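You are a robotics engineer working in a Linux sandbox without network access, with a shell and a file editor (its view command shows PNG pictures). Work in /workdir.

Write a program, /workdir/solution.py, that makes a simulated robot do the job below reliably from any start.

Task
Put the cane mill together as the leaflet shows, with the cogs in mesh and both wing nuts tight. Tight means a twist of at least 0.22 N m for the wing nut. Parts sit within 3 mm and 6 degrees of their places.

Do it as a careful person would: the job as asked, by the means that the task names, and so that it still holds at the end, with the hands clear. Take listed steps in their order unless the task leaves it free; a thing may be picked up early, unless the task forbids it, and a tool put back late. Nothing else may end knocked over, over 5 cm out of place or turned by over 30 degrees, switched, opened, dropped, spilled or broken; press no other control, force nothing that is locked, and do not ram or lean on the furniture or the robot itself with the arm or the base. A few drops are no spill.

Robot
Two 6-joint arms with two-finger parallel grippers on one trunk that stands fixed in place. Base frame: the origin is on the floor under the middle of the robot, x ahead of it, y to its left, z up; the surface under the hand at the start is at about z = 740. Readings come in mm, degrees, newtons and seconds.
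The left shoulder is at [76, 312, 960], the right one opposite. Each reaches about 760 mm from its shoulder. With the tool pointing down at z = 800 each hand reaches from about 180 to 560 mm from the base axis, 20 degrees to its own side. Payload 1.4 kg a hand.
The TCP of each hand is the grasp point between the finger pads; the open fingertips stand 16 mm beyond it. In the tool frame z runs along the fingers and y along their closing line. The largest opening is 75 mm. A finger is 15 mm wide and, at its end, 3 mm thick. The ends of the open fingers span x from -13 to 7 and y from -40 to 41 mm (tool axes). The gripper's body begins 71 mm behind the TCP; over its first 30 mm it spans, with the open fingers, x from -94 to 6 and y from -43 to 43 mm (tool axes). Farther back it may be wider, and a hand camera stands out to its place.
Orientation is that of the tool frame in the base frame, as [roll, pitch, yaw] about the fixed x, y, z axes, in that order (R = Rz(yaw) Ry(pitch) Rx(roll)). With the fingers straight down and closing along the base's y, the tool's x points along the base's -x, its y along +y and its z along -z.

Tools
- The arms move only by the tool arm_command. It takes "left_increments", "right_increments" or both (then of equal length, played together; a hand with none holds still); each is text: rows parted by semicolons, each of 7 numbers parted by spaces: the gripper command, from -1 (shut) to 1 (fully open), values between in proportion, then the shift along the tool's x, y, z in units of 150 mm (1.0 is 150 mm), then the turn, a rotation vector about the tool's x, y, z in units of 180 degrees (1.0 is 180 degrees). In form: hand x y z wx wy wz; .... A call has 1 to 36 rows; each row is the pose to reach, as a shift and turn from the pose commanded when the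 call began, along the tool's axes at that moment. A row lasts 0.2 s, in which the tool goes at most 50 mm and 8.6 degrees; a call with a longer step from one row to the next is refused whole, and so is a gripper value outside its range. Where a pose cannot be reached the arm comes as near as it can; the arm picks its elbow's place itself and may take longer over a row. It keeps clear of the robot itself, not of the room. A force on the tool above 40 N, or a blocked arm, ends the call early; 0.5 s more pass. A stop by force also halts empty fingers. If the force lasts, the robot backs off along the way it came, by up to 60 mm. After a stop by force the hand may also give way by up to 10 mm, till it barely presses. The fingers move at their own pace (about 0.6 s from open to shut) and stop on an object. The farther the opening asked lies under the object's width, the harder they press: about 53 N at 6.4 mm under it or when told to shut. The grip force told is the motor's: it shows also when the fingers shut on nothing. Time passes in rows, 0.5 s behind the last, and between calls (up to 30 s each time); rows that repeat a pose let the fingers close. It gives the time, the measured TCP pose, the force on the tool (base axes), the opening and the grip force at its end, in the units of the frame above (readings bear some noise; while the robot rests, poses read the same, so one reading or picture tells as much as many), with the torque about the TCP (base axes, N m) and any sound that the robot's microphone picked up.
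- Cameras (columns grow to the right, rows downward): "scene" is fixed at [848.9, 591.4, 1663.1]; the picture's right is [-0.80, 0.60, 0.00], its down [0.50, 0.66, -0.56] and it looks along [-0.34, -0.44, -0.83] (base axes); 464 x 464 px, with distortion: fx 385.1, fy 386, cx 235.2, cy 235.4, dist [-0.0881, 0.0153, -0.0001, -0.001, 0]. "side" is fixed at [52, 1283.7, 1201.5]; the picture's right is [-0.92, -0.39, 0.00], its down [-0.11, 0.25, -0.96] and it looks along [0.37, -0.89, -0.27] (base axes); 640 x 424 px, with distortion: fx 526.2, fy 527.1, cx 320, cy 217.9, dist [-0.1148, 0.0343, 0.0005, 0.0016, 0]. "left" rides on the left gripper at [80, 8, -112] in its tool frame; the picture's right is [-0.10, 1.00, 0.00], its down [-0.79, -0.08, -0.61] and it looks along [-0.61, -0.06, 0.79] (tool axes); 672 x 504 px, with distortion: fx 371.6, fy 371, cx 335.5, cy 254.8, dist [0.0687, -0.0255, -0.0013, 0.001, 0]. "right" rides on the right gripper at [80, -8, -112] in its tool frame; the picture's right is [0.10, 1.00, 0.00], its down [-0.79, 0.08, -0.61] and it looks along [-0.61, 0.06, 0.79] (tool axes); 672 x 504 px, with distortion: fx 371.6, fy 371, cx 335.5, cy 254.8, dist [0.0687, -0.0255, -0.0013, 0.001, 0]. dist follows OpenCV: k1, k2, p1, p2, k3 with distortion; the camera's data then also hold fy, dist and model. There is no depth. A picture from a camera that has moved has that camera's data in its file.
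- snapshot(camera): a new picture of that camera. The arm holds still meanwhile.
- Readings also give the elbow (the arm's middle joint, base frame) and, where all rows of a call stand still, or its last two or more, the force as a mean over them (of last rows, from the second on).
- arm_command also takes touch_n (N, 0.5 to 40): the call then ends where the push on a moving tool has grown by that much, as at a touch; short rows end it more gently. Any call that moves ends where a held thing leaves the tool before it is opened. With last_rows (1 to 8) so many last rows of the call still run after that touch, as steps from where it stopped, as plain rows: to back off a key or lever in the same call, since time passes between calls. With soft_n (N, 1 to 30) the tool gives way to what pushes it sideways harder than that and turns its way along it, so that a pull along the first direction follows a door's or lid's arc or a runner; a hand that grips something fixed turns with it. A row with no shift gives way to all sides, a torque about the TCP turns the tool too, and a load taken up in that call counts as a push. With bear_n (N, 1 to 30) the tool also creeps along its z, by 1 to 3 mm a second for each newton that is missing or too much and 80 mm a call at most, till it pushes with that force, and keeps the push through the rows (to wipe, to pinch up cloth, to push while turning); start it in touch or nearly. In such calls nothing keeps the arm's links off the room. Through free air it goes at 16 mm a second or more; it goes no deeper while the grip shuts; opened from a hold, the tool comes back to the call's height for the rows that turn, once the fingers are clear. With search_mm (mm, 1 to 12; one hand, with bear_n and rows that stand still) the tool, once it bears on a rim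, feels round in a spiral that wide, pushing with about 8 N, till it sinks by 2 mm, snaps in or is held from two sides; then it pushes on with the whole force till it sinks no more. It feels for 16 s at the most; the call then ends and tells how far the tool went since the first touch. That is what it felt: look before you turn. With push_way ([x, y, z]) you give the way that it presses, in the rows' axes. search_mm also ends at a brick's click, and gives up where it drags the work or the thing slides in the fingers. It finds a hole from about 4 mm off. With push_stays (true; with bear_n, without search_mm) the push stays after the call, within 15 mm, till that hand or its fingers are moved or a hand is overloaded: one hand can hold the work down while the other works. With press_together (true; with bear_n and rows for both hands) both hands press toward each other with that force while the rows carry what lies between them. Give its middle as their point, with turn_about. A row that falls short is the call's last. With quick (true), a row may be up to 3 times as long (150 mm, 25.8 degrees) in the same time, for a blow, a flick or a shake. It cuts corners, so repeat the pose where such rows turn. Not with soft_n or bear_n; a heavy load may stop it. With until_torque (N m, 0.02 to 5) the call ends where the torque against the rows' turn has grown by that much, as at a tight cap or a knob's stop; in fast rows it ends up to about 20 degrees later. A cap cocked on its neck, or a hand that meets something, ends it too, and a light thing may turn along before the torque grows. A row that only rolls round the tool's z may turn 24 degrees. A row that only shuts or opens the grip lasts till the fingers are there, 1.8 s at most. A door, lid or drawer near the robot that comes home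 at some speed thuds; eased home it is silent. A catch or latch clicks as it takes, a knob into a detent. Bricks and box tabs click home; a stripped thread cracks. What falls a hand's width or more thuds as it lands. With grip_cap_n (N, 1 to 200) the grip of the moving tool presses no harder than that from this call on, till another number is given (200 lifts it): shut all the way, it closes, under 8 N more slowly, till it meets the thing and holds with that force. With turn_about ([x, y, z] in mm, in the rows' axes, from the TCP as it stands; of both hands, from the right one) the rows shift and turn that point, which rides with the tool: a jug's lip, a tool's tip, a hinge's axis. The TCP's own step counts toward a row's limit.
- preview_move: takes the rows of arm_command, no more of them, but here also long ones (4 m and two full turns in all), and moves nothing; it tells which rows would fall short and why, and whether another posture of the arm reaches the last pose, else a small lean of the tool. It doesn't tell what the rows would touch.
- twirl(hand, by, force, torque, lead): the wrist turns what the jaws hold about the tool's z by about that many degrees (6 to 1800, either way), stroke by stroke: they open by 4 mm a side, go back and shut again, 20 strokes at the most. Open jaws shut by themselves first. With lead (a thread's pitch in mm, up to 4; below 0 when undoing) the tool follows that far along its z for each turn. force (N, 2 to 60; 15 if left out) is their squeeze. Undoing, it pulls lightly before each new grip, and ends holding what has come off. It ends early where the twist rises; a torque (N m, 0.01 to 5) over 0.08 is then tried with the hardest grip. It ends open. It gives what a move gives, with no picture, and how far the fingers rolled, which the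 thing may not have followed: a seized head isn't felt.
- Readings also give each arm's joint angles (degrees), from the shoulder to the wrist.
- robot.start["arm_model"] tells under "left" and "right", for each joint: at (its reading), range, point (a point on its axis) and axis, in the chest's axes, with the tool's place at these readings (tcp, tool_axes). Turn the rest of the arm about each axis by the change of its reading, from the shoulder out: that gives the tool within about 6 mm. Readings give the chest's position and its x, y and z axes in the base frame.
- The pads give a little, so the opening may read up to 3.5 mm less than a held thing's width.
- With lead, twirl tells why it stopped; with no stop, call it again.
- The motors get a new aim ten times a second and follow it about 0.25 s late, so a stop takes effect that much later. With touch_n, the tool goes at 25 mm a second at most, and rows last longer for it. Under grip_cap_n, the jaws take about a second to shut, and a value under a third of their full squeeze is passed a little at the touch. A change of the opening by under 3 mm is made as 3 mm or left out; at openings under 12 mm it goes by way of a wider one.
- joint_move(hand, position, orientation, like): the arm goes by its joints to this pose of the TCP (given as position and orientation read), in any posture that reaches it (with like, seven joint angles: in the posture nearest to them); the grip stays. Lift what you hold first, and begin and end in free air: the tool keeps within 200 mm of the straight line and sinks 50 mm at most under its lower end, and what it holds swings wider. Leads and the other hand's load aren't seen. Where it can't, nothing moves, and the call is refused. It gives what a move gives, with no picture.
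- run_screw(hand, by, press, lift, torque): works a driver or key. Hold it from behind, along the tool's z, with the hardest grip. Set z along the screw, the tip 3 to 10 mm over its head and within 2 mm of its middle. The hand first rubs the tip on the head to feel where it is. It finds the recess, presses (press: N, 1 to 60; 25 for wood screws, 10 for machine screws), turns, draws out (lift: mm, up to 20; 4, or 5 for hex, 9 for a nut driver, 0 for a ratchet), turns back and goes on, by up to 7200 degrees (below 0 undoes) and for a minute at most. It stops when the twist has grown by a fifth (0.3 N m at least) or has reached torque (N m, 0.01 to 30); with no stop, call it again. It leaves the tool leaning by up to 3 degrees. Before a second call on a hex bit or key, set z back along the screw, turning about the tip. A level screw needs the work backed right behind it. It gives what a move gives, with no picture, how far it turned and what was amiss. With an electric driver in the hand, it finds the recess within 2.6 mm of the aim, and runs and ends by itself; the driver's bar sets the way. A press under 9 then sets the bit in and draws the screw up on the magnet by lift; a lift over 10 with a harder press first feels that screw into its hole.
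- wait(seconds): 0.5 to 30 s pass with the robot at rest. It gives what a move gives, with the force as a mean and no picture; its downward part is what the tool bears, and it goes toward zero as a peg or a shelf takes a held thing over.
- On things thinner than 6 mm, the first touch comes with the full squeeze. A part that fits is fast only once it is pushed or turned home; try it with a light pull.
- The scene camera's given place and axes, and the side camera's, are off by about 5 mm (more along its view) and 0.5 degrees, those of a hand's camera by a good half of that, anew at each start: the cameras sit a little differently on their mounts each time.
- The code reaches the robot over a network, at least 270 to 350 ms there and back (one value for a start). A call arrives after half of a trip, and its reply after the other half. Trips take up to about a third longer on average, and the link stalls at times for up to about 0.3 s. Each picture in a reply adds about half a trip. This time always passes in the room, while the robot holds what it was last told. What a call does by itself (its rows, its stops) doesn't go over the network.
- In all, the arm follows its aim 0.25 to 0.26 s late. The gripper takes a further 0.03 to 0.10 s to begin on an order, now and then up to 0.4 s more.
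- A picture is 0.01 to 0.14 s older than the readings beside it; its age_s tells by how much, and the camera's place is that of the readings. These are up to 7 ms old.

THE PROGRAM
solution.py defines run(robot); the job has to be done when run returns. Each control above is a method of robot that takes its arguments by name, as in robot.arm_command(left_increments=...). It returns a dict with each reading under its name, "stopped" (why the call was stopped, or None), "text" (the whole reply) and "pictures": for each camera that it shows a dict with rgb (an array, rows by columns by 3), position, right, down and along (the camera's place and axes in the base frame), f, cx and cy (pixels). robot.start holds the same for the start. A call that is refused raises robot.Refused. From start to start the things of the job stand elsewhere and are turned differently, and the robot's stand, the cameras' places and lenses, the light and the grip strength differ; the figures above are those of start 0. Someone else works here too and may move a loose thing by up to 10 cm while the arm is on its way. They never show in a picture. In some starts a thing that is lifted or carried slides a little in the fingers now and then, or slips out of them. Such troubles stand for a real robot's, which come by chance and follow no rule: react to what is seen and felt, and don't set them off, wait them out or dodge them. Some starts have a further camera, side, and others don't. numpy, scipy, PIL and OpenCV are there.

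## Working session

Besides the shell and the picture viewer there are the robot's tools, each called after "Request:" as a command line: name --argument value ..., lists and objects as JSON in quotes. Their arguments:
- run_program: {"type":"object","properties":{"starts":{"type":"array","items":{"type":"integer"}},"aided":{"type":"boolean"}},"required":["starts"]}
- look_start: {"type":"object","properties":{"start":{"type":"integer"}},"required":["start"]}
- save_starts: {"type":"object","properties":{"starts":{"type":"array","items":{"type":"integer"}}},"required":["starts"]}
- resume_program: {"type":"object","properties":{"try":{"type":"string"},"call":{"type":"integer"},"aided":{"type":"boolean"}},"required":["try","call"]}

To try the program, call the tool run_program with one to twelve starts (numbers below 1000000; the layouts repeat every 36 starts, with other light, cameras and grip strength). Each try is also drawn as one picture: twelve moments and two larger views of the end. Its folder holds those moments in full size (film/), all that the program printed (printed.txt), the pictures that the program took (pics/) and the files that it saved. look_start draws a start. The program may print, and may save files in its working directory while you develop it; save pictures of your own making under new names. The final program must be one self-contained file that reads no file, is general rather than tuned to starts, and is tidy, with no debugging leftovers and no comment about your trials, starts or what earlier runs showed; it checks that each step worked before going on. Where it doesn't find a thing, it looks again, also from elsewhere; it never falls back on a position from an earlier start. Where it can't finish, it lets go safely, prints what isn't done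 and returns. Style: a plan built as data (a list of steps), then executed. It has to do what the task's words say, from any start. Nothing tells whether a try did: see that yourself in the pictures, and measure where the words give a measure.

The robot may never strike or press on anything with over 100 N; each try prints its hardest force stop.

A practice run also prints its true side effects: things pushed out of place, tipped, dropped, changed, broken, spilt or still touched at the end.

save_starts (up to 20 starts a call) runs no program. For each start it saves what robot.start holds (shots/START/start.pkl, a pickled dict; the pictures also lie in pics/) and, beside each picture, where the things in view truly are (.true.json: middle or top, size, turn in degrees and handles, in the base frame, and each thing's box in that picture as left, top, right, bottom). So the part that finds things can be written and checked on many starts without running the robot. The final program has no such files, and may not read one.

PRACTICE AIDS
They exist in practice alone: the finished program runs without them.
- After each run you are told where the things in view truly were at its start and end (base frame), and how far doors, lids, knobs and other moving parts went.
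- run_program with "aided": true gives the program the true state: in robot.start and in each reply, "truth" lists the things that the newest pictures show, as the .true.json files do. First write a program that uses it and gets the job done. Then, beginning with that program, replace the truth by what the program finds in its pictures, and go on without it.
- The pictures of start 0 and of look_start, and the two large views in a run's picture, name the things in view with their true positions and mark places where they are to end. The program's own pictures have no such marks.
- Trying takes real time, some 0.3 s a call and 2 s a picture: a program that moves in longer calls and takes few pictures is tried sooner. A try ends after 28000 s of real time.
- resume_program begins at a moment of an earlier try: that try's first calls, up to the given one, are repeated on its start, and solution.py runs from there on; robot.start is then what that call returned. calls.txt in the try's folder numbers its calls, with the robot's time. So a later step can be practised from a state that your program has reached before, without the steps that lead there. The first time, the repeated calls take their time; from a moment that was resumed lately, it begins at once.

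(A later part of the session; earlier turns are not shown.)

View /workdir/dev/m0.png

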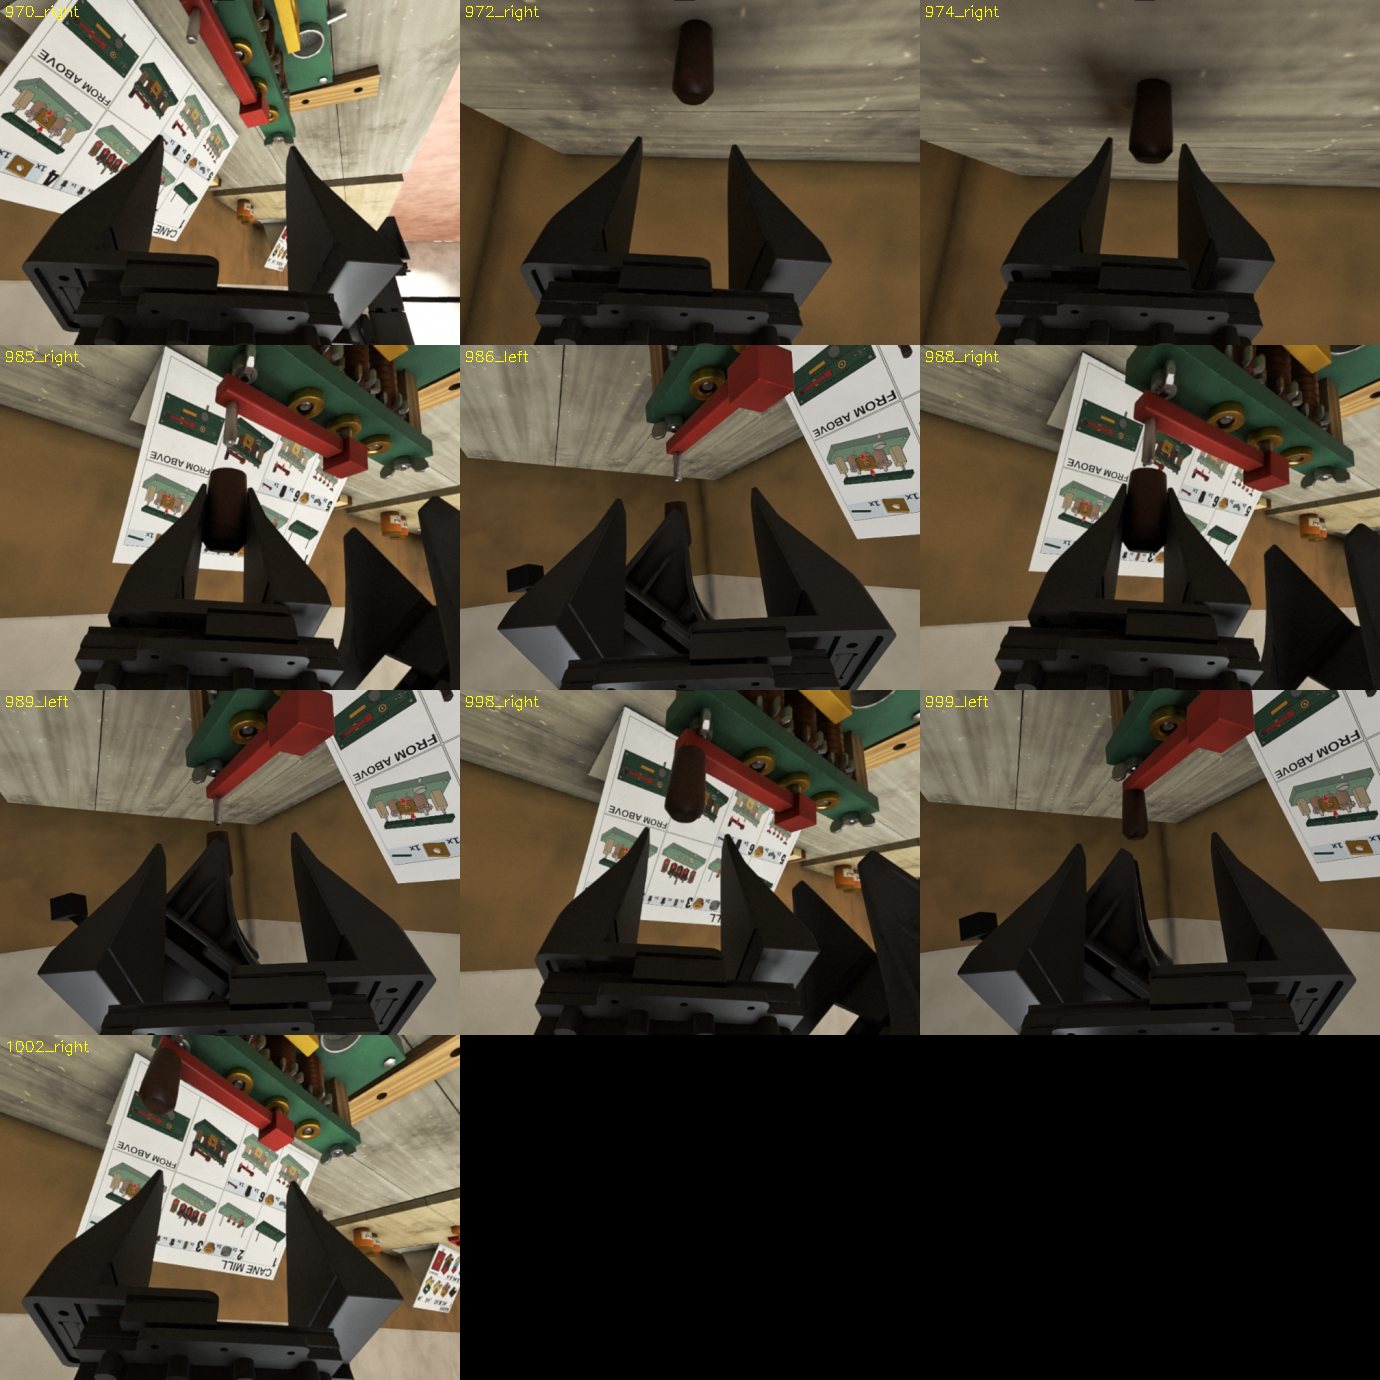

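View /workdir/runs/036_start279/film.png

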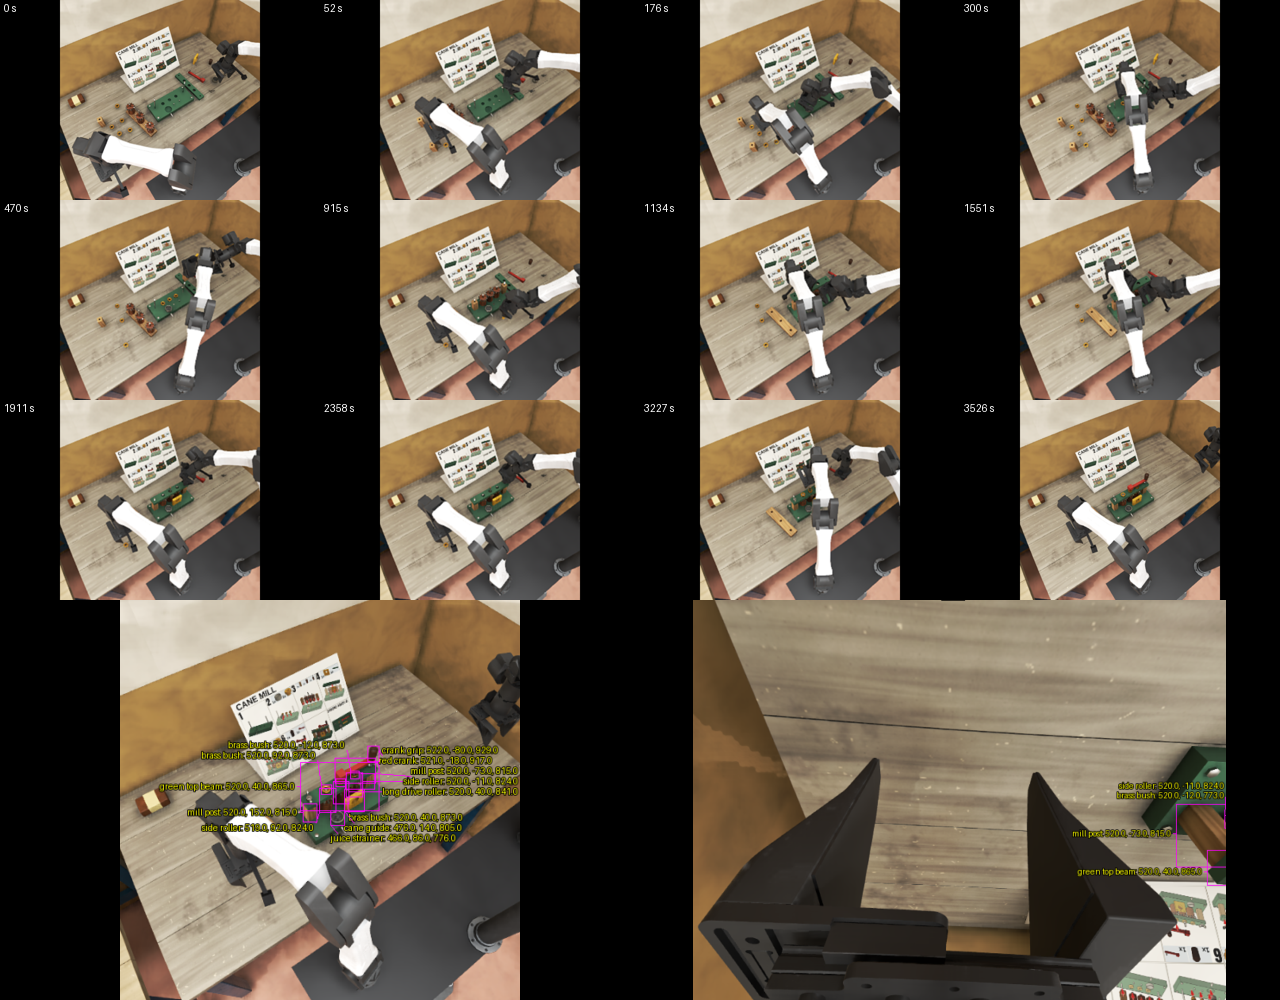

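View /workdir/runs/036_start292/film.png

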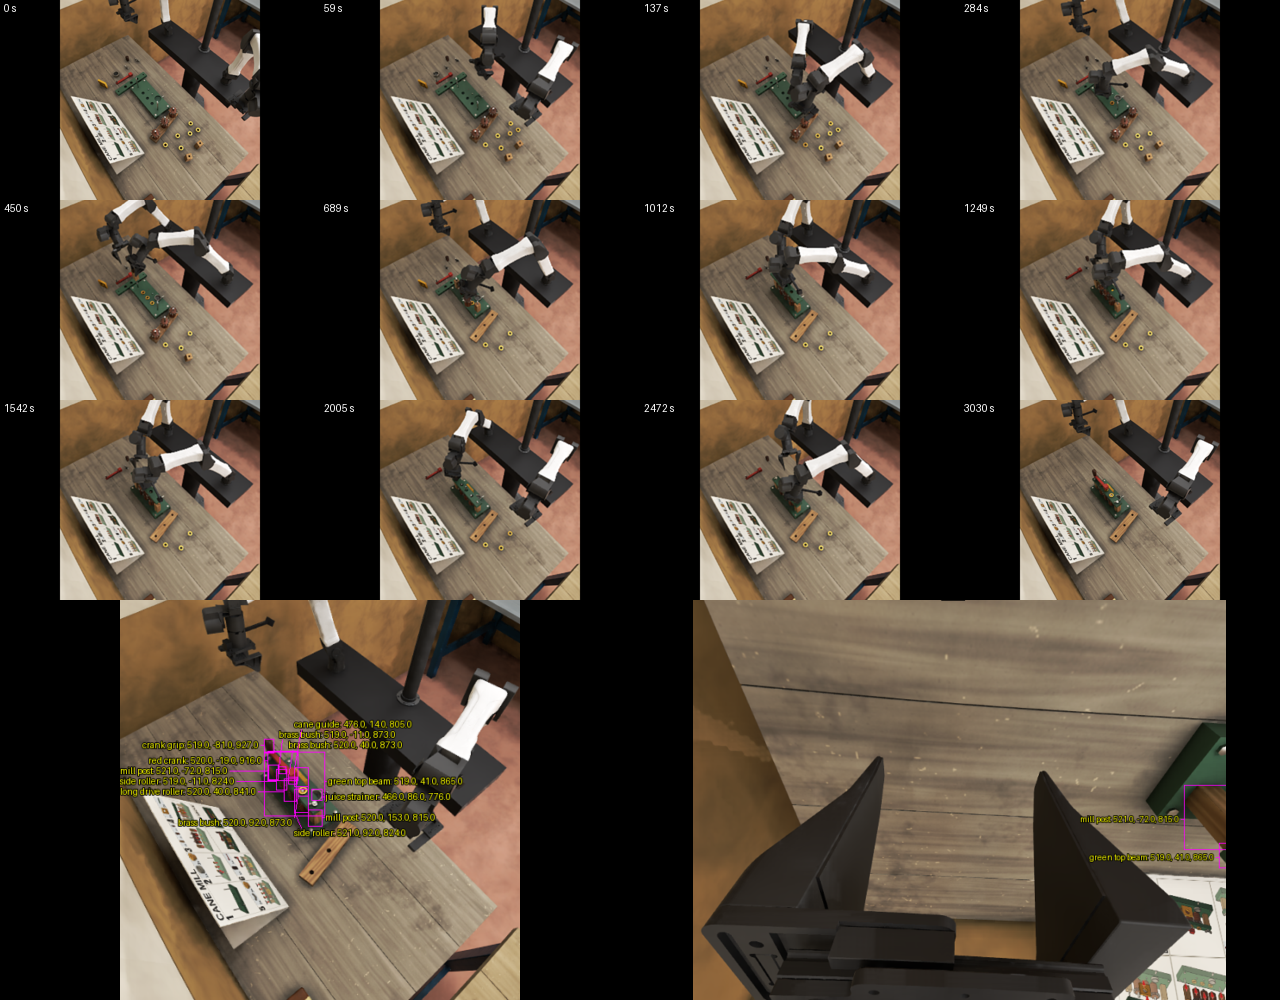

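```bash
cd /workdir; ls -la src; wc -l src/*; grep -n "does not go into\|def \|^class " solution.py | sed -n 1,260p
```

```text
total 168
drwxr-xr-x  2 agent agent  4096 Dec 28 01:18 .
drwxr-xr-x 12 agent agent  4096 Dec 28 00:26 ..
-rw-r--r--  1 agent agent  2887 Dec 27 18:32 a_head.py
-rw-r--r--  1 agent agent  8561 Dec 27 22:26 b_solids.py
-rw-r--r--  1 agent agent  8057 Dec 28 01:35 c_models.py
-rw-r--r--  1 agent agent  9580 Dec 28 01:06 d_vision.py
-rw-r--r--  1 agent agent  5426 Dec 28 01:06 e_fit.py
-rw-r--r--  1 agent agent 18669 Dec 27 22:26 f_arm.py
-rw-r--r--  1 agent agent  8710 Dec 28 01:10 g_find.py
-rw-r--r--  1 agent agent 13966 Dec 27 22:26 h_cell.py
-rw-r--r--  1 agent agent 14154 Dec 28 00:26 i_survey.py
-rw-r--r--  1 agent agent 14448 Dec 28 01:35 j_grasp.py
-rw-r--r--  1 agent agent  6715 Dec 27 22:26 k_put.py
-rw-r--r--  1 agent agent  8684 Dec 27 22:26 l_relay.py
-rw-r--r--  1 agent agent  4781 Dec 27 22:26 m_nut.py
-rw-r--r--  1 agent agent  4541 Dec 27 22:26 y_plan.py
   103 src/a_head.py
   167 src/b_solids.py
   145 src/c_models.py
   185 src/d_vision.py
   109 src/e_fit.py
   346 src/f_arm.py
   159 src/g_find.py
   257 src/h_cell.py
   274 src/i_survey.py
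   271 src/j_grasp.py
   139 src/k_put.py
   164 src/l_relay.py
   106 src/m_nut.py
    90 src/y_plan.py
  2515 total
27:def vec(*values):
31:def norm(v):
35:def wrap(angle, period=360.0):
39:def rot_x(angle):
44:def rot_y(angle):
49:def rot_z(angle):
54:def turn(rotation_vector):
58:def turn_of(matrix):
62:class Pose:
65:    def __init__(self, p=(0, 0, 0), R=np.eye(3)):
68:    def __matmul__(self, other):
71:    def __call__(self, points):
74:    def inv(self):
77:    def shifted(self, shift):
80:    def nudged(self, step):
84:    def minus(self, other):
88:    def turned_about(self, point, matrix):
92:    def yaw(self):
96:    def tilt(self):
100:def upright(x, y, z, yaw=0.0):
106:def spread(count):
110:class Block:
113:    def __init__(self, corners, weight=1.0, floor=-np.inf, step=3.0):
130:    def edges(self, eye):
136:class Rim:
143:    def __init__(self, radius, z, at=(0, 0), weight=1.0, step=2.0, faces_up=True, sunk=0.0):
150:    def edges(self, eye):
156:class Wire:
160:    def __init__(self, bends, weight=1.0, step=2.0):
168:    def edges(self, _eye):
172:class Round:
175:    def __init__(self, radius, low, high, at=(0, 0), top_radius=None, weights=(0, 1, 1), step=2.5):
188:    def edges(self, eye):
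208:def box(xs, ys, zs, **options):
212:class Model:
215:    def __init__(self, *shapes):
224:    def edges(self, eye):
228:    def hides(self, eye, points, grown=-0.25):
242:    def gaps(self, points):
247:    def body(self):
252:    def paint(self):
258:    def skin(self, step):
280:def roller(*top):
287:def wing_nut():
295:def fallen_wing_nut():
304:def guide():
344:def laid(kind, R):
390:def hand_model(opening):
396:def finger_outline(opening):
401:def beads(a, b, radius):
408:def hand_balls(opening, side):
418:def sample(image, uv):
427:class View:
430:    def __init__(self, picture):
442:    def light(self):
445:    def project(self, points):
457:    def frames(self, points, margin=4):
461:    def shows(self, points, things=()):
471:    def across(self, points, tangents):
478:    def edge_profiles(self, uv, normals, reach):
492:    def edge_layers(self):
506:    def edge_maps(self, blur):
513:    def tints(self):
525:    def likeness(self, kind):
531:    def bores(self):
541:class Thing:
544:    def __init__(self, kind, pose, model=None):
551:    def looks(self):
558:def visible_edges(view, thing, scene):
567:def visible_faces(view, thing, scene):
573:def saturate(strength):
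577:def match_edges(view, points, tangents, reach):
589:def edge_slopes(view, points, normals):
596:def step_slopes(slopes, points, pivot):
603:def loose(*sigmas, axes=np.eye(3)):
608:def hinged(scope, lever):
614:def set_poses(poses):
619:def best_of(results):
624:def fit(views, things, scene, spreads, reaches, rider=None):
658:def edge_support(views, thing, scene):
670:def stepped_pixels(view, thing, points, steps):
679:def step_scores(views, thing, scene, steps, blur):
699:def search(views, thing, scene, scope, blurs):
729:def chain(posture):
740:def unchain(pose):
755:def lever_rates(places, axes, point):
760:def own_weight(posture):
771:def aimed(heading, pitch, bank=0):
776:def eased(count):
780:class Trouble(Exception):
784:class Lost(Trouble):
787:    def __init__(self, thing, how):
792:class Push(NamedTuple):
799:class Arm:
802:    def __init__(self, robot, name):
814:    def read(self, reply):
820:    def check_load(self):
826:    def tool_at(self, posture, errors=None):
832:    def posture_for(self, pose):
838:    def stand(self):
843:    def tool(self):
846:    def room(self, pose):
851:    def give(self, posture, push):
860:    def send(self, commands, opening=None, **options):
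887:    def get_in_step(self):
900:    def leads(self, posture, ways):
904:    def follow(self, postures, push=Push(), learn=True, rest=1, **options):
924:    def learn(self, moved):
933:    def travel(self, corners, pace=1.0, **options):
944:    def line(self, start, goal, speed):
950:    def slide(self, goal, speed=60.0, **options):
953:    def arc(self, start, pivot, angle, pace):
959:    def rates(self, point):
964:    def aim(self, point, goal, within, spin_within=None):
984:    def sink(self, point, height, speed=12.0, free=False):
993:    def press(self, push):
999:    def slacken(self, opening=None):
1004:    def grip(self, opening, **options):
1007:    def snapshot(self):
1013:    def correct(self, view):
1018:    def find_mount(self):
1027:    def balls(self, posture, opening, load=None):
1037:    def load(self):
1041:    def limbs(self, posture=None):
1050:    def facing(self, point, distance, pitch, swing):
1063:def ground(scene, points):
1074:def colour_peaks(views, kind, stance, scene):
1103:def confirmation(view, thing, scene):
1111:def overlap(view, thing, scene):
1125:def wrong_cog(view, thing):
1134:def evidence(view, thing, scene):
1141:def unstable(thing, scene):
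1147:def least_gap(points, things):
1151:def clash(thing, scene):
1157:def pin_down(view, thing, scene, shift, swing, depths=(0,)):
1181:def detect(views, kind, stance, scene, count, peaks, least):
1209:def visibility(view, thing, scene):
1221:class Cell:
1224:    def __init__(self, robot):
1230:    def nearest(self, point):
1233:    def loose(self, kind):
1237:    def besides(self, *things):
1240:    def landmarks(self):
1243:    def clearances(self, arm, postures, obstacles=None, opening=None, load=None, tips=True):
1267:    def way_out(self, arm, pose, opening=None):
1284:    def route(self, arm, goal, margin, opening):
1290:        def free(postures):
1296:        def clear(i, j):
1326:    def withdraw(self, arm):
1334:    def make_way(self, arm, poses):
1341:    def move(self, arm, pose, margins=(24, 14), **options):
1354:    def go(self, arm, pose, **options):
1362:    def park(self, arm):
1368:    def picture(self, arm):
1374:    def face(self, arm, point, distance, pitch, swing=0.0):
1385:    def watch(self, arm, poses, sights):
1394:        def worth(pose):
1402:        def clear(pose):
1415:    def look(self, arm, unsure=()):
1441:def find_camera(view, marks, scene):
1455:def find_held(views, thing, marks, scene, spreads, tool):
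1475:def rough_bed(views):
1495:def sight_bed(view):
1510:def calibrate(arms, sightings, bed):
1514:    def unpack(amounts):
1525:    def misses(amounts):
1538:def get_bearings(cell):
1581:def find_leaflet(views, bed):
1600:def find_rack(rollers):
1607:def find_drive(cell, views):
1611:    def length(roller):
1626:def find_square(cell, roller):
1643:def survey(cell):
1659:def likely_lies(views, thing, scene):
1673:def find_lie(views, thing, scene):
1677:    def attempt(start, shift, askew, bonus=0.0):
1696:def examine(cell, thing):
1712:def candidates(cell, lost):
1730:def find_missing(cell):
1751:class Grip(NamedTuple):
1763:    def tool(self, heading, pitch):
1769:    def spun(self, angle):
1774:def end_to_end(length, pad=TIP):
1805:class Hold(NamedTuple):
1816:def gape(width, spare):
1820:def cheapest(holds):
1824:def resting_places(cell, thing, stance, period):
1839:class Planner:
1845:    def __init__(self, cell, thing, step, gone=None):
1852:    def strain(self, arm, pose, heights, grip, heading, pitch):
1863:    def squeeze(self, arm, pose, heights, grip, heading, pitch):
1878:    def takings(self, arm, start):
1886:    def hold(self, arm, start, goal, final=True):
1911:    def stops(self, lying):
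1917:    def onward(self, start, count):
1933:def plan_carry(cell, step, things):
1943:def plan_clearing(cell, step, thing):
1954:def close_on(arm, goal):
1962:def seize(cell, hold):
1967:    def over(height):
1994:def lift(cell, arm):
2003:def let_go(cell, arm, pose):
2015:class Step(NamedTuple):
2034:def shifted_goal(cell, step, goal, which=0):
2043:def receivers(cell, step):
2050:def lowest_hold(cell, arm, goal, entry):
2057:def feel_in(cell, arm, step, seat, count):
2066:    def height():
2069:    def push(force):
2084:def bring(cell, arm, step, goal):
2097:def in_place(cell, step, thing):
2106:def check_seat(cell, arm, thing, entry):
2122:def put(cell, arm, step, seat):
2134:        raise Trouble(f"the {thing.kind} does not go into its place")
2145:def set_down(cell, arm, goal):
2163:def set_aside(cell, arm):
2177:def plan_shoves(cell, arm, thing):
2199:def shove(cell, thing):
2217:def fit_part(cell, step):
2242:def fit_crank(cell, step):
2255:def find_turn(views, thing, scene, spins):
2268:def square_up(cell, step):
2308:def stroke_length(wings, near_seat):
2318:def tighten(cell, step):
2324:    def height():
2327:    def hand(heading, rise=0.0):
2330:    def heading():
2333:    def first():
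2336:    def twist():
2339:    def go_round(goal, pace, **options):
2342:    def look():
2349:    def stroke():
2357:    def holds_twist():
2436:def undone(cell):
2440:def carry_out(cell, step):
2456:def assemble(cell):
2467:def free_hands(cell):
2475:def run(robot):
```

```bash
cd /workdir; cat src/k_put.py; sed -n 1,90p src/y_plan.py; sed -n 50,95p src/l_relay.py
```

```text
# ----------------------------------------------------------------------------- fitting a part

class Step(NamedTuple):
    """One piece of work on one part."""
    name: str
    work: Callable
    kind: str
    place: Pose             # in the bed's frame
    entry: float = 0.0      # how far over its place the part begins to go in
    onto: tuple = ()        # the earlier steps whose parts it meets, from the first to the last
    via: tuple = (0, 0, 0)  # a point that it has to come by, counted from its place
    let_go: float = 0.0     # how far over its place it may be let go
    twist: float = 0.0      # how far it is turned to the right before it is let go
    rock: float = 0.0       # how far it is turned to and fro, which leaves the cogs in the middle of their play
    hands: tuple = ("left", "right")


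YAW_PLAY = {"post": 2.0, "side roller": 3.0, "drive roller": 1.5, "guide": 0.7, "beam": 0.3, "crank": 1.0}
TRIES = 12


def shifted_goal(cell, step, goal, which=0):
    """The goal, moved along with one of the parts that the thing has to meet."""
    if not step.onto:
        return goal
    part, mouth = cell.built[step.onto[which]], goal.p + UP * step.entry
    move = part.pose @ part.seat.inv()
    return goal.nudged(np.r_[(move(mouth) - mouth)[:2], 0, 0, 0, move.yaw * (step.kind == "crank")])


def receivers(cell, step):
    """The parts that the step has to meet, and how far each may have moved."""
    parts = [cell.built[name] for name in step.onto]
    return {part: loose(0.5, 0.5, 0.3, *[0.05 if part.kind == "beam" else 0.4] * 2,
                        {"beam": 0.3, "bush": 0}.get(part.kind, 3)) for part in parts}


def lowest_hold(cell, arm, goal, entry):
    """How far over the goal the hand has to let go so that it touches nothing."""
    heights = np.arange(0, entry, 1.0)[:12]
    postures = [arm.posture_for(goal.shifted(UP * height) @ arm.grasp.inv()) for height in heights]
    return heights[np.argmax(np.r_[cell.clearances(arm, postures)[:-1] > 0, True])]


def feel_in(cell, arm, step, seat, count):
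    """From just over its place, lowers the held thing into it; tells whether it got to the bottom.

    Each further try aims a little farther out, to another side.
    """
    mouth, goal, entry = shifted_goal(cell, step, seat), shifted_goal(cell, step, seat, -1), step.entry
    floor, outward = lowest_hold(cell, arm, goal, entry), (goal.p - arm.shoulder) * (1, 1, 0)
    offset = (0.4 * np.eye(3) + 0.85 * count ** 0.55 * rot_z(137 * count - 137)) @ outward / norm(outward)

    def height():
        return (arm.tool @ arm.grasp).p[2] - goal.p[2]

    def push(force):
        return Push(-force * UP, arm.grasp.p)

    arm.aim(arm.grasp.p, mouth.shifted(offset + UP * entry) @ arm.grasp.inv(), 0.7, YAW_PLAY.get(step.kind))
    note("aimed", floor, mouth)
    arm.sink(arm.grasp.p, goal.p[2] + entry - 3)
    note("sunk", mouth)
    arm.press(push(5))
    note("pressed", mouth)
    for again, force in enumerate((3, 6, 6)):
        if again and floor + 4 < height() < entry - 4.5:
            cell.look(arm)
            note("stuck", goal)
            arm.slide(goal.shifted(UP * (height() + 2)) @ arm.grasp.inv(), 20, learn=False)
        if floor + 2 + 2 * (again > 1) < height() < entry - 4.5:
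            arm.slide(goal.shifted(UP * (floor - 2)) @ arm.grasp.inv(), 45, push=push(force), learn=False)
            note("home", goal)
    return height() < min(floor + 4, entry - 4.5) and norm(((arm.tool @ arm.grasp).p - goal.p)[:2]) < 9


def bring(cell, arm, step, goal):
    """Carries the held thing to over its goal, with the other hand's camera looking on."""
    via = cell.bed.pose.R @ (*step.via[:2], max(step.via[2], step.entry))
    ends = [goal.shifted(shift) @ arm.grasp.inv() for shift in (via + 22 * UP, 0 * UP)]
    cell.make_way(arm, ends)
    cell.go(arm, cell.way_out(arm, ends[0]), rest=2)
    cell.watch(arm, ends, [Thing(step.kind, goal.shifted(UP * (step.entry + 10))), *receivers(cell, step)])
    cell.look(arm)
    note("staged", goal)
    near = shifted_goal(cell, step, goal).shifted(via + 12 * UP) @ arm.grasp.inv()
    if any(step.via) or norm((arm.tool.p - near.p)[:2]) > 10:
        arm.slide(near, 30, rest=2, learn=False)


def in_place(cell, step, thing):
    """Whether the thing sits in the step's place; how it is turned counts where pegs or rods decide that."""
    miss = thing.pose.minus(shifted_goal(cell, step, cell.bed.pose @ step.place, -1))
    if step.twist:
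        miss[2] = max(miss[2], 0) if miss[2] > -10 else miss[2]
    return (norm(miss[:3]) < 3.5 and thing.pose.tilt < 6
            and (thing.kind not in ("guide", "beam") or abs(wrap(miss[5], 180)) < 5))


def check_seat(cell, arm, thing, entry):
    """Looks where the thing that the arm has let go has come to rest."""
    views, goal, found = cell.look(arm), thing.pose, []
    for rise, aside in ((0, 0), (4, 0), (8, 0), (entry, 0), (0, 18), (entry, 12)):
        thing.pose = goal.shifted(UP * rise)
        if aside:
            search(views, thing, cell.things, loose(aside, aside, 0, 0, 0, 10 * (thing.kind in PERIODS)), (10, 6, 4, 2))
        fit(views, [thing], cell.things, {thing: loose(1, 1, 2, 2, 2, 3 * (thing.kind in PERIODS))},
            (4, 3, 2, 1.5, 1, 1))
        found.append((edge_support(views, thing, cell.things)[0] - 0.08 * (rise + aside > 0), thing.pose))
    support, thing.pose = best_of(found)
    note("left", thing.pose.minus(goal), tuple(pair[0] for pair in found))
    if support < 0.36:
        thing.pose = goal
        raise Lost(thing, "is not to be seen in its place")


def put(cell, arm, step, seat):
    """Carries the held thing to its seat, fits it there, lets go and looks how it sits."""
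    thing = arm.held
    bring(cell, arm, step, seat)
    for count in range(TRIES):
        over = shifted_goal(cell, step, seat).shifted(UP * (step.entry + 10))
        arm.slide(over @ arm.grasp.inv(), 30, rest=2, learn=False)
        cell.look(arm, receivers(cell, step))
        note("looked", shifted_goal(cell, step, seat), *[thing.pose.minus(thing.seat) for thing in receivers(cell, step)])
        if feel_in(cell, arm, step, seat, count):
            break
        arm.slide(arm.tool.shifted(UP * (seat.p[2] + step.entry + 20 - (arm.tool @ arm.grasp).p[2])), 40, learn=False)
    else:
        raise Trouble(f"the {thing.kind} does not go into its place")
    goal = shifted_goal(cell, step, seat, -1)
    if step.twist:
        arm.follow(arm.arc(arm.tool, goal.p, -step.twist, 35), Push(-4 * UP, arm.grasp.p), learn=False)
        goal = Pose(goal.p, rot_z((arm.tool @ arm.grasp).yaw))
        note("twisted", goal)
    let_go(cell, arm, goal)
    check_seat(cell, arm, thing, step.entry)


# ---------------------------------------------------------------------------------- the plan

LEFT, MIDDLE, RIGHT = HOLES
LEFT_ROD, RIGHT_ROD = RODS
PLAN = [
    Step("strainer", fit_part, "strainer", upright(*RECESS, -9.8), 9.8, let_go=4),
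    Step("left lower bush", fit_part, "bush", upright(LEFT, 0, -10.5), 10.5, let_go=4),
    Step("middle lower bush", fit_part, "bush", upright(MIDDLE, 0, -10.5), 10.5, let_go=4),
    Step("right lower bush", fit_part, "bush", upright(RIGHT, 0, -10.5), 10.5, let_go=4),
    Step("right post", fit_part, "post", upright(RIGHT_ROD, 0, 0), 114),
    Step("left post", fit_part, "post", upright(LEFT_ROD, 0, 0), 114),
    Step("right roller", fit_part, "side roller", upright(RIGHT, 0, -7.2, 15), 14.7, ("right lower bush",)),
    Step("drive roller", fit_part, "drive roller", upright(MIDDLE, 0, -7.2), 14.7, ("middle lower bush",),
         via=(-9, 0, 0)),
    Step("left roller", fit_part, "side roller", upright(LEFT, 0, -7.2, 15), 14.7, ("left lower bush",),
         via=(-7, 0, 0)),
    Step("left post square", square_up, "post", upright(LEFT_ROD, 0, 0), onto=("left post",), hands=("left",)),
    Step("right post square", square_up, "post", upright(RIGHT_ROD, 0, 0), onto=("right post",), hands=("right",)),
    Step("guide", fit_part, "guide", upright(26, -44, 0), 10),
    Step("beam", fit_part, "beam", upright(0, 0, 82), 32, via=(0, 0, 56)),
    Step("right wing nut", fit_part, "wing nut", upright(RIGHT_ROD, 0, 107.5, 160), 6.5, twist=90, hands=("right",)),
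    Step("right wing nut tight", tighten, "wing nut", upright(RIGHT_ROD, 0, 100),
         onto=("right wing nut",), hands=("right",)),
    Step("left wing nut", fit_part, "wing nut", upright(LEFT_ROD, 0, 107.5, 115), 6.5, twist=90, hands=("left",)),
    Step("left wing nut tight", tighten, "wing nut", upright(LEFT_ROD, 0, 100),
         onto=("left wing nut",), hands=("left",)),
    Step("right upper bush", fit_part, "bush", upright(RIGHT, 0, 89.5), 15.5, ("right roller", "beam"), let_go=4),
    Step("middle upper bush", fit_part, "bush", upright(MIDDLE, 0, 89.5), 48.5, ("drive roller", "beam"), let_go=4),
    Step("left upper bush", fit_part, "bush", upright(LEFT, 0, 89.5), 15.5, ("left roller", "beam"), let_go=4),
    Step("crank", fit_crank, "crank", upright(MIDDLE, 0, 123.3), 14.7, ("drive roller",)),
    Step("crank square", square_up, "crank", upright(MIDDLE, 0, 123.3), onto=("crank",), hands=("right",), rock=5),
    Step("grip", fit_part, "grip", upright(PIN, 0, 131.5), 31, ("crank",)),
    Step("crank still square", square_up, "crank", upright(MIDDLE, 0, 123.3), onto=("crank", "grip"), hands=("right",)),
]


def undone(cell):
    return [step for step in PLAN if step.name not in cell.built]


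def carry_out(cell, step):
    """Tries one step. After a trouble it frees the hands; a step whose part has gone astray counts as not done."""
    try:
        if any(arm.held for arm in cell.arms.values()):
            raise Trouble("a hand is not free")
        find_missing(cell)
        cell.built[step.name] = step.work(cell, step)
    except (Trouble, cell.robot.Refused) as trouble:
        print(f"{step.name}: {trouble}")
        if isinstance(trouble, Lost):
            cell.things.remove(trouble.thing)
            cell.missing.append(trouble.thing)
            cell.built = {name: thing for name, thing in cell.built.items() if thing is not trouble.thing}
        free_hands(cell)


def assemble(cell):
    """Works through the plan, always at its first step that is not done."""
    tries = collections.Counter()
    while undone(cell):
        step = undone(cell)[0]
        tries[step.name] += 1
        if tries[step.name] > 7:
            raise Trouble(f"the step '{step.name}' keeps failing")
        note(step.name)
        carry_out(cell, step)
        checkpoint(step.name)


def free_hands(cell):
    for arm in cell.arms.values():
        with contextlib.suppress(Trouble, cell.robot.Refused):
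            if arm.held:
                set_aside(cell, arm)
            cell.withdraw(arm)


def run(robot):
    cell = Cell(robot)
    try:
        survey(cell)
        assemble(cell)
    except (Trouble, robot.Refused, ArithmeticError, ValueError) as trouble:
        print(f"Giving up: {trouble}")
    free_hands(cell)
    for arm in cell.arms.values():
        with contextlib.suppress(Trouble, robot.Refused):
            cell.park(arm)
    left_over = ", ".join(step.name for step in undone(cell))
    print(f"Not done: {left_over}" if left_over else "The cane mill is together.")
        for aside, level, back in itertools.product((0, 0.6, -0.6), (8, 0.8 * (high - low)), (12, 30)):
            behind = along[np.abs(across - aside * across.max()) < 7].min(initial=0) - back
            tip = middle * (1, 1, 0) + rot_z(way) @ (behind, aside * across.max(), low + level)
            shift = rot_z(way)[:, 0] * (length + back - 5)
            for swing, pitch in itertools.product((0, 40, -40, 80, -80), (0, 15, 30, 45)):
                R = aimed(outward + swing, pitch)
                yield Pose(tip - R @ END, R), shift


def shove(cell, thing):
    """Pushes a thing that no hand can take toward free table nearer by, and looks how it lies then."""
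    arm, others = cell.nearest(thing.pose.p), cell.besides(thing)
    for pose, shift in plan_shoves(cell, arm, thing):
        ends = [pose.shifted(move) for move in (0 * UP, 20 * UP, 45 * UP, shift / 2, shift, shift + 45 * UP)]
        if all(arm.room(end) > 1 and cell.clearances(arm, [arm.posture_for(end)], things, 0)[0] > 2.5
               for end, things in zip(ends, [cell.things] * 3 + [others] * 3)):
            break
    else:
        raise Lost(thing, "lies so that no hand gets at it")
    note("shove", thing.pose.p, pose.p, shift)
    cell.go(arm, cell.way_out(arm, ends[2]), opening=0)
    for end in (ends[1], ends[0], ends[4], ends[4].shifted(-8 * shift / norm(shift)), ends[5]):
        arm.slide(end, 25, learn=False)
    thing.pose = thing.pose.shifted(shift * (1 - 10 / norm(shift)))
    if not examine(cell, thing):
        raise Lost(thing, "has not gone where it was pushed")


def fit_part(cell, step):
    """Builds in a part of the step's kind. One that has been dropped is taken first."""
    for _ in range(10):
        things = sorted(cell.loose(step.kind), key=lambda thing: thing.pose.p[0])
        for thing in things:
            if in_place(cell, step, thing):
                seat, period = cell.bed.pose @ step.place, PERIODS.get(thing.kind, 1)
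                thing.seat = seat @ upright(0, 0, 0, period * round((thing.pose.yaw - seat.yaw) / period))
                if thing.kind in LANDMARKS:
                    thing.pose = upright(*(thing.pose.p + seat.p)[:2] / 2, seat.p[2], thing.pose.yaw)
                return thing
        strays = [thing for thing in things if thing.pose.tilt > 10 or thing.pose.p[2] > TABLE + 12]
        hold = plan_carry(cell, step, strays or things[:3]) or plan_clearing(cell, step, (strays or things)[0])
        if not hold:
            shove(cell, (strays or things)[0])
            continue
        note("plan", hold.final, hold.arm.name, hold.cost, (hold.goal @ hold.tool).R[:, 2] * 10, hold.grip.point)
        seize(cell, hold)
```

```bash
cd /workdir; sed -n 955,1005p solution.py; sed -n 1440,1473p solution.py; sed -n 1750,1803p solution.py; sed -n 300,345p solution.py
```

```text
        count = 2 + int(abs(angle) / (0.2 * pace))
        shares = (eased(count) + np.arange(1, count + 1) / count) / 2
        return [self.posture_for(start.turned_about(pivot, rot_z(share * angle))) for share in shares]

    def rates(self, point):
        """Per degree of each joint, the shift of a point in the tool's frame and the turn about the vertical."""
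        places, axes, tool = chain(self.posture + self.errors[:6])
        return np.vstack([np.radians(lever_rates(places, axes, tool(point))), axes[:, 2]])

    def aim(self, point, goal, within, spin_within=None):
        """Turns the wrist alone until the shoulder alone would lower the tool's point to where it is in the goal pose.

        With spin_within, it also brings the tool's turn about the vertical to that of the goal.
        """
        extra, joints = np.zeros(6), [1, 3, 4] + [5] * bool(spin_within)
        for _ in range(3):
            rates, turns = self.rates(point), np.zeros(6)
            miss = np.r_[goal(point) - self.tool(point), goal.minus(self.tool)[5]]
            turns[joints] = np.linalg.solve(rates[:len(joints), joints], miss[:len(joints)])
            miss -= rates[:, 1] * miss[2] / rates[2, 1]
            if norm(miss[:2]) < within and abs(miss[3]) < (spin_within or np.inf):
                break
            least = vec(0, 0, 0, 0.12 * within, 0.17 * within, 0.4 * (spin_within or 1))
            moving = WRIST_JOINTS * (np.abs(turns) > least)
            wanted = self.posture + moving * np.clip(turns, -3, 3)
            self.send(wanted + self.bias + self.strain + moving * (extra + np.sign(turns) * SHAKE))
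            extra += 0.5 * moving * np.clip(wanted - self.posture, -0.5, 0.5)
            self.ways = np.zeros(6)

    def sink(self, point, height, speed=12.0, free=False):
        """Takes the tool's point to this height by the shoulder alone; free says that it will touch nothing."""
        drop = height - self.tool(point)[2]
        angle = drop / self.rates(point)[2, 1]
        again, self.ways = (self.ways == np.sign(angle) * SHOULDER).all(), np.sign(angle) * SHOULDER
        first = self.sent if again else self.posture + self.leads(self.posture, self.ways) + self.strain
        self.send([first + share * angle * SHOULDER for share in np.linspace(0, 1, 2 + int(abs(drop) / (0.2 * speed)))])
        self.learn(SHOULDER * free)

    def press(self, push):
        """Builds up this push where the hand stands."""
        more = self.give(self.posture, push) - self.strain
        self.strain = self.strain + more
        return self.send([self.sent + share * more for share in (0.25, 0.5, 0.75, 1, 1)])

    def slacken(self, opening=None):
        """Takes all force out of the command, so that no joint moves when the fingers let go."""
        self.ways, self.strain = np.zeros(6), self.give(self.posture, Push())
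        return self.send([self.posture + self.bias + self.strain] * 3, opening=opening)

    def grip(self, opening, **options):
        return self.send([self.sent] * 3, opening=opening, **options)

def find_camera(view, marks, scene):
    """Fits a view's pose to the landmarks; unless they show well at once, it also starts from askew."""
    start, found = view.pose, []
    for askew in itertools.product((0, -1, 1), (0, -1, 1), (0,)):
        view.pose = start @ Pose(R=turn(askew))
        fit([view], marks, scene, {view: loose(*CAMERA_DOUBT)}, (6, 5, 4, 3, 2, 1.5, 1))
        supports, counts = np.array([edge_support([view], mark, scene) for mark in marks]).T
        support = supports @ counts / (counts.sum() + 10)
        found.append((support - 0.004 * norm(view.pose.minus(start) / CAMERA_DOUBT) ** 2, view.pose))
        if found[0][0] > 0.62 or counts.sum() < 25:
            break
    view.pose = best_of(found)[1]


def find_held(views, thing, marks, scene, spreads, tool):
    """Fits the views together with a thing in the first one's hand, which may have slid or swung in the fingers."""
    lever, across, found = thing.pose.p - tool.p, tool.R[:, 1], []
    slides = hinged(block_diag(np.c_[UP, np.cross(across, UP)], across[:, None]), lever)
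    spreads = spreads | {thing: hinged(loose(1.2, 0.5, 1.2, 0.3, 1.5, 1, axes=tool.R), lever)}
    starts = {owner: owner.pose for owner in spreads}
    for drop, reach, swing in ((0, 0, 0), (0, 2, 4), (3, 6, 9), (18, 10, 9)):
        set_poses(starts | {thing: starts[thing].shifted(-drop * UP)})
        if reach:
            search(views, thing, scene, slides * (reach, 1 + reach / 4, swing), (6, 4, 2))
        fit(views, marks + [thing], scene, spreads, (4, 3, 3, 2, 2, 1.5, 1, 1, 1), thing)
        support = np.mean([edge_support([view], thing, scene)[0] for view in views])
        found.append((support - 0.03 * (reach > 0) - 0.03 * (drop > 0), {owner: owner.pose for owner in spreads}))
        if found[0][0] > 0.6:
            break
    set_poses(best_of(found)[1])


# -------------------------------------------------------------------------- the first survey

class Grip(NamedTuple):
    """A way to hold a thing: its point lies at the pad, across the width. A rough one will not do for fitting."""
    point: tuple
    width: float
    pad: tuple
    headings: tuple = tuple(range(0, 360, 10))      # of the hand, in the thing's frame
    cost: float = 0.0
    rough: bool = False
    bank: float = 0.0                               # at 90 degrees, the fingers close along the thing's axis
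    spare: float = 8.0                              # room beside each open finger
    skew: float = 0.0                               # how far off its heading the hand may take the thing

    def tool(self, heading, pitch):
        """The tool's pose in the thing's frame."""
        R = aimed(heading, pitch, self.bank)
        return Pose(self.point - R @ self.pad, R)

    @functools.lru_cache(None)
    def spun(self, angle):
        """The bare grip, as it lies once the thing has been turned about its axis by this angle."""
        return self._replace(point=tuple(np.round(rot_z(angle) @ self.point, 3) + 0.0), spare=0, cost=0)


def end_to_end(length, pad=TIP):
    """The grips on both ends of a thing that lies on its side."""
    return [Grip((0, 0, length / 2), length, pad, cost=4, rough=True, bank=bank) for bank in (-90, 90)]


GRIPS = {
    "bush": [Grip((0, 0, 17), 28, TIP), Grip((0, 0, 14.5), 28, TIP, cost=2, rough=True),
             Grip((0, 0, 3), 19.5, TIP, cost=3, rough=True), *end_to_end(19),
             *[Grip((0, 0, 11), 30, TIP, cost=12, rough=True, bank=bank) for bank in (-60, -30, 30, 60)]],
    "side roller": [Grip((0, 0, 104), 12, PAD), Grip((0, 0, 48), 44, TIP, cost=3, rough=True)],
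    "drive roller": [Grip((0, 0, 106), 12, PAD), Grip((0, 0, 48), 44, TIP, cost=3, rough=True)],
    "post": [Grip((0, 0, 56), 30, PAD, SQUARE), Grip((0, 0, 68), 30, PAD, SQUARE, 1),
             Grip((0, 0, 60), 30, TIP, SQUARE, 3),
             Grip((0, 0, 41), 30, TIP, SQUARE, 3, True), Grip((0, 0, 74), 30, END, SQUARE, 5, True)],
    "beam": [Grip((x, 0, 11), 44, TIP, LENGTHWISE, abs(x) / 6, abs(x) > 20) for x in (0, -15, 15, -35, 35, -60, 60)],
    "guide": [Grip((0, 0, 48), 66, PAD, CROSSWISE), Grip((0, 0, 48), 14, PAD, LENGTHWISE),
              *[Grip((0, y, 45), 66, TIP, CROSSWISE, 3, True) for y in (-3, 3)], *end_to_end(62, END),
              Grip((0, 0, 56), 66, END, CROSSWISE, 4, True)],
    "strainer": [Grip((0, 0, 18), 44, TIP), Grip((0, 0, 21), 44, TIP, cost=1),
                 Grip((0, 0, 8), 44, TIP, cost=3, rough=True),
                 *end_to_end(24, (0, 0, 22))],
    "crank": [Grip((0, 0, 14), 26, TIP, LENGTHWISE), Grip((0, 0, 22.5), 26, TIP, CROSSWISE, 2),
              Grip((60, 0, 9), 15.4, TIP, LENGTHWISE, 3), Grip((0, 0, 20), 26, END, CROSSWISE, 4, True),
              *end_to_end(23)],
    "grip": [Grip((0, 0, 26), 25, PAD), Grip((0, 0, 28), 25, TIP, cost=3), *end_to_end(46)],
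    "wing nut": [Grip((0, 0, 10), 16.4, TIP, LENGTHWISE),
                 *[Grip((0, 0, z), 43, pad, CROSSWISE, cost, True, skew=15)
                   for z, pad, cost in ((14, TIP, 7), (11, TIP, 8), (13, END, 20))]],
}

    return Model(Round(8.2, 0, 11, weights=(0.5, 0.3, 0.5), step=1.5), Rim(4.45, 11, weight=0.4, step=1.5),
                 Rim(4.45, 0, weight=0.4, step=1.5, faces_up=False), *wings)


def guide():
    window = [(14.4 * np.cos(angle), 38.3 + 14.4 * np.sin(angle)) for angle in np.linspace(0, 2 * np.pi, 17)]
    return Model(box((-33, 33), (-7, 7), (0, 62)), *[Wire([(x, y, z) for x, z in window], 0.7, 3) for y in (-7, 7)])


SHEET = (-211, 0, 0), (211, 0, 0), (211, 143, 260), (-211, 143, 260)
SQUARE_END = box((-4.3, 4.3), (-4.3, 4.3), (130, 146), floor=131, step=2)
MODELS = {
    "bed": Model(box((-145, 145), (-82, 46), (-BED_HEIGHT, 0), floor=-1, step=5),
                 Rim(22.6, 0, RECESS, step=3), *[Rim(10.6, 0, (x, 0)) for x in HOLES],
                 *[Round(4, 0, 113.5, (x, 0), weights=(0, 0.5, 1), step=4) for x in RODS],
                 *[Round(2.5, 0, 10, at, weights=(0, 0, 0)) for at in PEGS],
                 box((-51, -41), (-104, -82), (-20, -6), weight=0)),
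    "leaflet": Model(Block([*SHEET, (-211, 150, 0), (211, 150, 0)], weight=0), Wire([*SHEET, SHEET[0]], step=12)),
    "rack": Model(box((-118, 118), (-26, 26), (0, 22), floor=1, step=5)),
    "bush": Model(Round(8.3, 0, 1, top_radius=9.75, weights=(0.5, 0, 0.3), step=2),
                  Round(9.75, 1, 10.5, weights=(0, 1, 0), step=2),
                  Round(14, 10.5, 19, weights=(1, 1, 1), step=2),
                  Rim(6.7, 19, sunk=1.2), Rim(6.55, 0, faces_up=False, sunk=0.5)),
    "side roller": roller(Round(6, 86, 113, weights=(0, 1, 0.5))),
    "drive roller": roller(Round(6, 86, 130, weights=(0, 1, 0)), SQUARE_END),
    "post": Model(box((-15, 15), (-15, 15), (0, 82)), Rim(4.8, 82), Rim(4.8, 0, faces_up=False)),
    "beam": Model(box((-130, 130), (-22, 22), (0, 18), step=4),
                  *[Rim(10.6, 18, (x, 0)) for x in HOLES], *[Rim(4.7, 18, (x, 0)) for x in RODS]),
    "guide": guide(),
    "strainer": Model(Round(22, 0, 24, weights=(0.4, 1, 1)), Rim(19.2, 24)),
    "crank": Model(box((-13.1, 13.1), (-13, 13), (0, 23), step=2), box((13.1, 130), (-7.7, 7.7), (0.3, 12.3)),
                   Round(4, 12.3, 42.8, (PIN, 0))),
    "grip": Model(Round(10.9, 0, 39.5, top_radius=13.1, weights=(0.7, 1, 0), step=2),
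                  Round(13.1, 39.5, 46, top_radius=7.9, weights=(0.3, 1, 1), step=2), Rim(4.7, 0, faces_up=False)),
    "wing nut": wing_nut(),
    "fallen wing nut": fallen_wing_nut(),
}

# The turn after which a thing is the same again; round things are left out.
PERIODS = {"side roller": 30, "drive roller": 90, "post": 90, "beam": 180, "guide": 180, "crank": 360, "wing nut": 180}

WEIGHTS = {"side roller": 2.4, "drive roller": 2.6, "beam": 4.7, "post": 0.5, "guide": 0.7, "crank": 0.6}      # newtons


def laid(kind, R):
    """The pose in which a thing with these axes touches the level z = 0."""
```

```bash
cd /workdir/runs; awk '$2>950 && $2<1900' 036_start292/calls.txt | grep -c . ; awk '$2>950 && $2<1900' 036_start292/calls.txt | grep snapshot | awk '{printf "%s:%d ", $1,$2}'; echo; ls 036_start292/pics | grep png | sort -n | awk -F_ '$1>400 && $1<850' | tr '\n' ' '
```

```text
438
390:966 391:966 399:985 400:985 409:1006 410:1007 417:1024 418:1025 421:1031 422:1031 427:1041 428:1041 435:1057 436:1058 439:1063 440:1064 445:1074 446:1074 453:1091 454:1091 457:1097 458:1097 463:1107 464:1108 472:1126 473:1127 480:1143 481:1144 484:1150 485:1150 489:1158 490:1158 498:1176 499:1176 515:1217 518:1221 520:1224 531:1250 532:1250 535:1256 536:1256 544:1275 545:1276 553:1294 554:1295 561:1311 562:1311 568:1324 569:1325 577:1345 578:1345 586:1363 587:1363 595:1382 596:1383 604:1402 605:1402 613:1420 614:1421 622:1440 623:1440 631:1459 632:1459 648:1499 651:1503 653:1506 664:1535 665:1536 668:1541 669:1542 676:1559 677:1559 680:1564 681:1565 686:1575 687:1575 694:1591 695:1591 704:1610 705:1610 707:1621 709:1623 720:1658 721:1658 723:1664 724:1664 732:1683 733:1683 741:1703 742:1703 749:1719 750:1720 759:1744 760:1744 764:1757 767:1763 773:1776 779:1791 785:1807 790:1819 795:1833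 800:1847 805:1859 810:1873 815:1887 820:1899 
405_left.png 406_right.png 409_left.png 410_right.png 419_left.png 420_right.png 428_left.png 429_right.png 438_left.png 439_right.png 447_left.png 448_right.png 457_left.png 458_right.png 466_left.png 467_right.png 470_left.png 471_right.png 476_left.png 477_right.png 484_left.png 485_right.png 488_left.png 489_right.png 495_left.png 496_right.png 503_left.png 504_right.png 507_left.png 508_right.png 513_left.png 514_right.png 523_left.png 524_right.png 531_left.png 532_right.png 535_left.png 536_right.png 540_left.png 541_right.png 549_left.png 550_right.png 567_left.png 570_left.png 572_left.png 584_left.png 585_right.png 588_left.png 589_right.png 597_left.png 598_right.png 606_left.png 607_right.png 614_left.png 615_right.png 622_left.png 623_right.png 631_left.png 632_right.png 640_left.png 641_right.png 649_left.png 650_right.png 659_left.png 660_right.png 668_left.png 669_right.png 677_left.png 678_right.png 686_left.png 687_right.png 704_left.png 707_left.png 709_left.png 720_left.png 721_right.png 724_left.png 726_right.png 733_left.png 734_right.png 737_left.png 738_right.png 743_left.png 744_right.png 751_left.png 752_right.png 761_left.png 762_right.png 764_right.png 767_right.png 778_right.png 779_left.png 781_right.png 782_left.png 790_right.png 791_left.png 799_right.png 800_left.png 808_right.png 809_left.png 818_right.png 819_left.png 823_right.png 826_right.png 832_right.png 838_right.png 845_right.png 
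```

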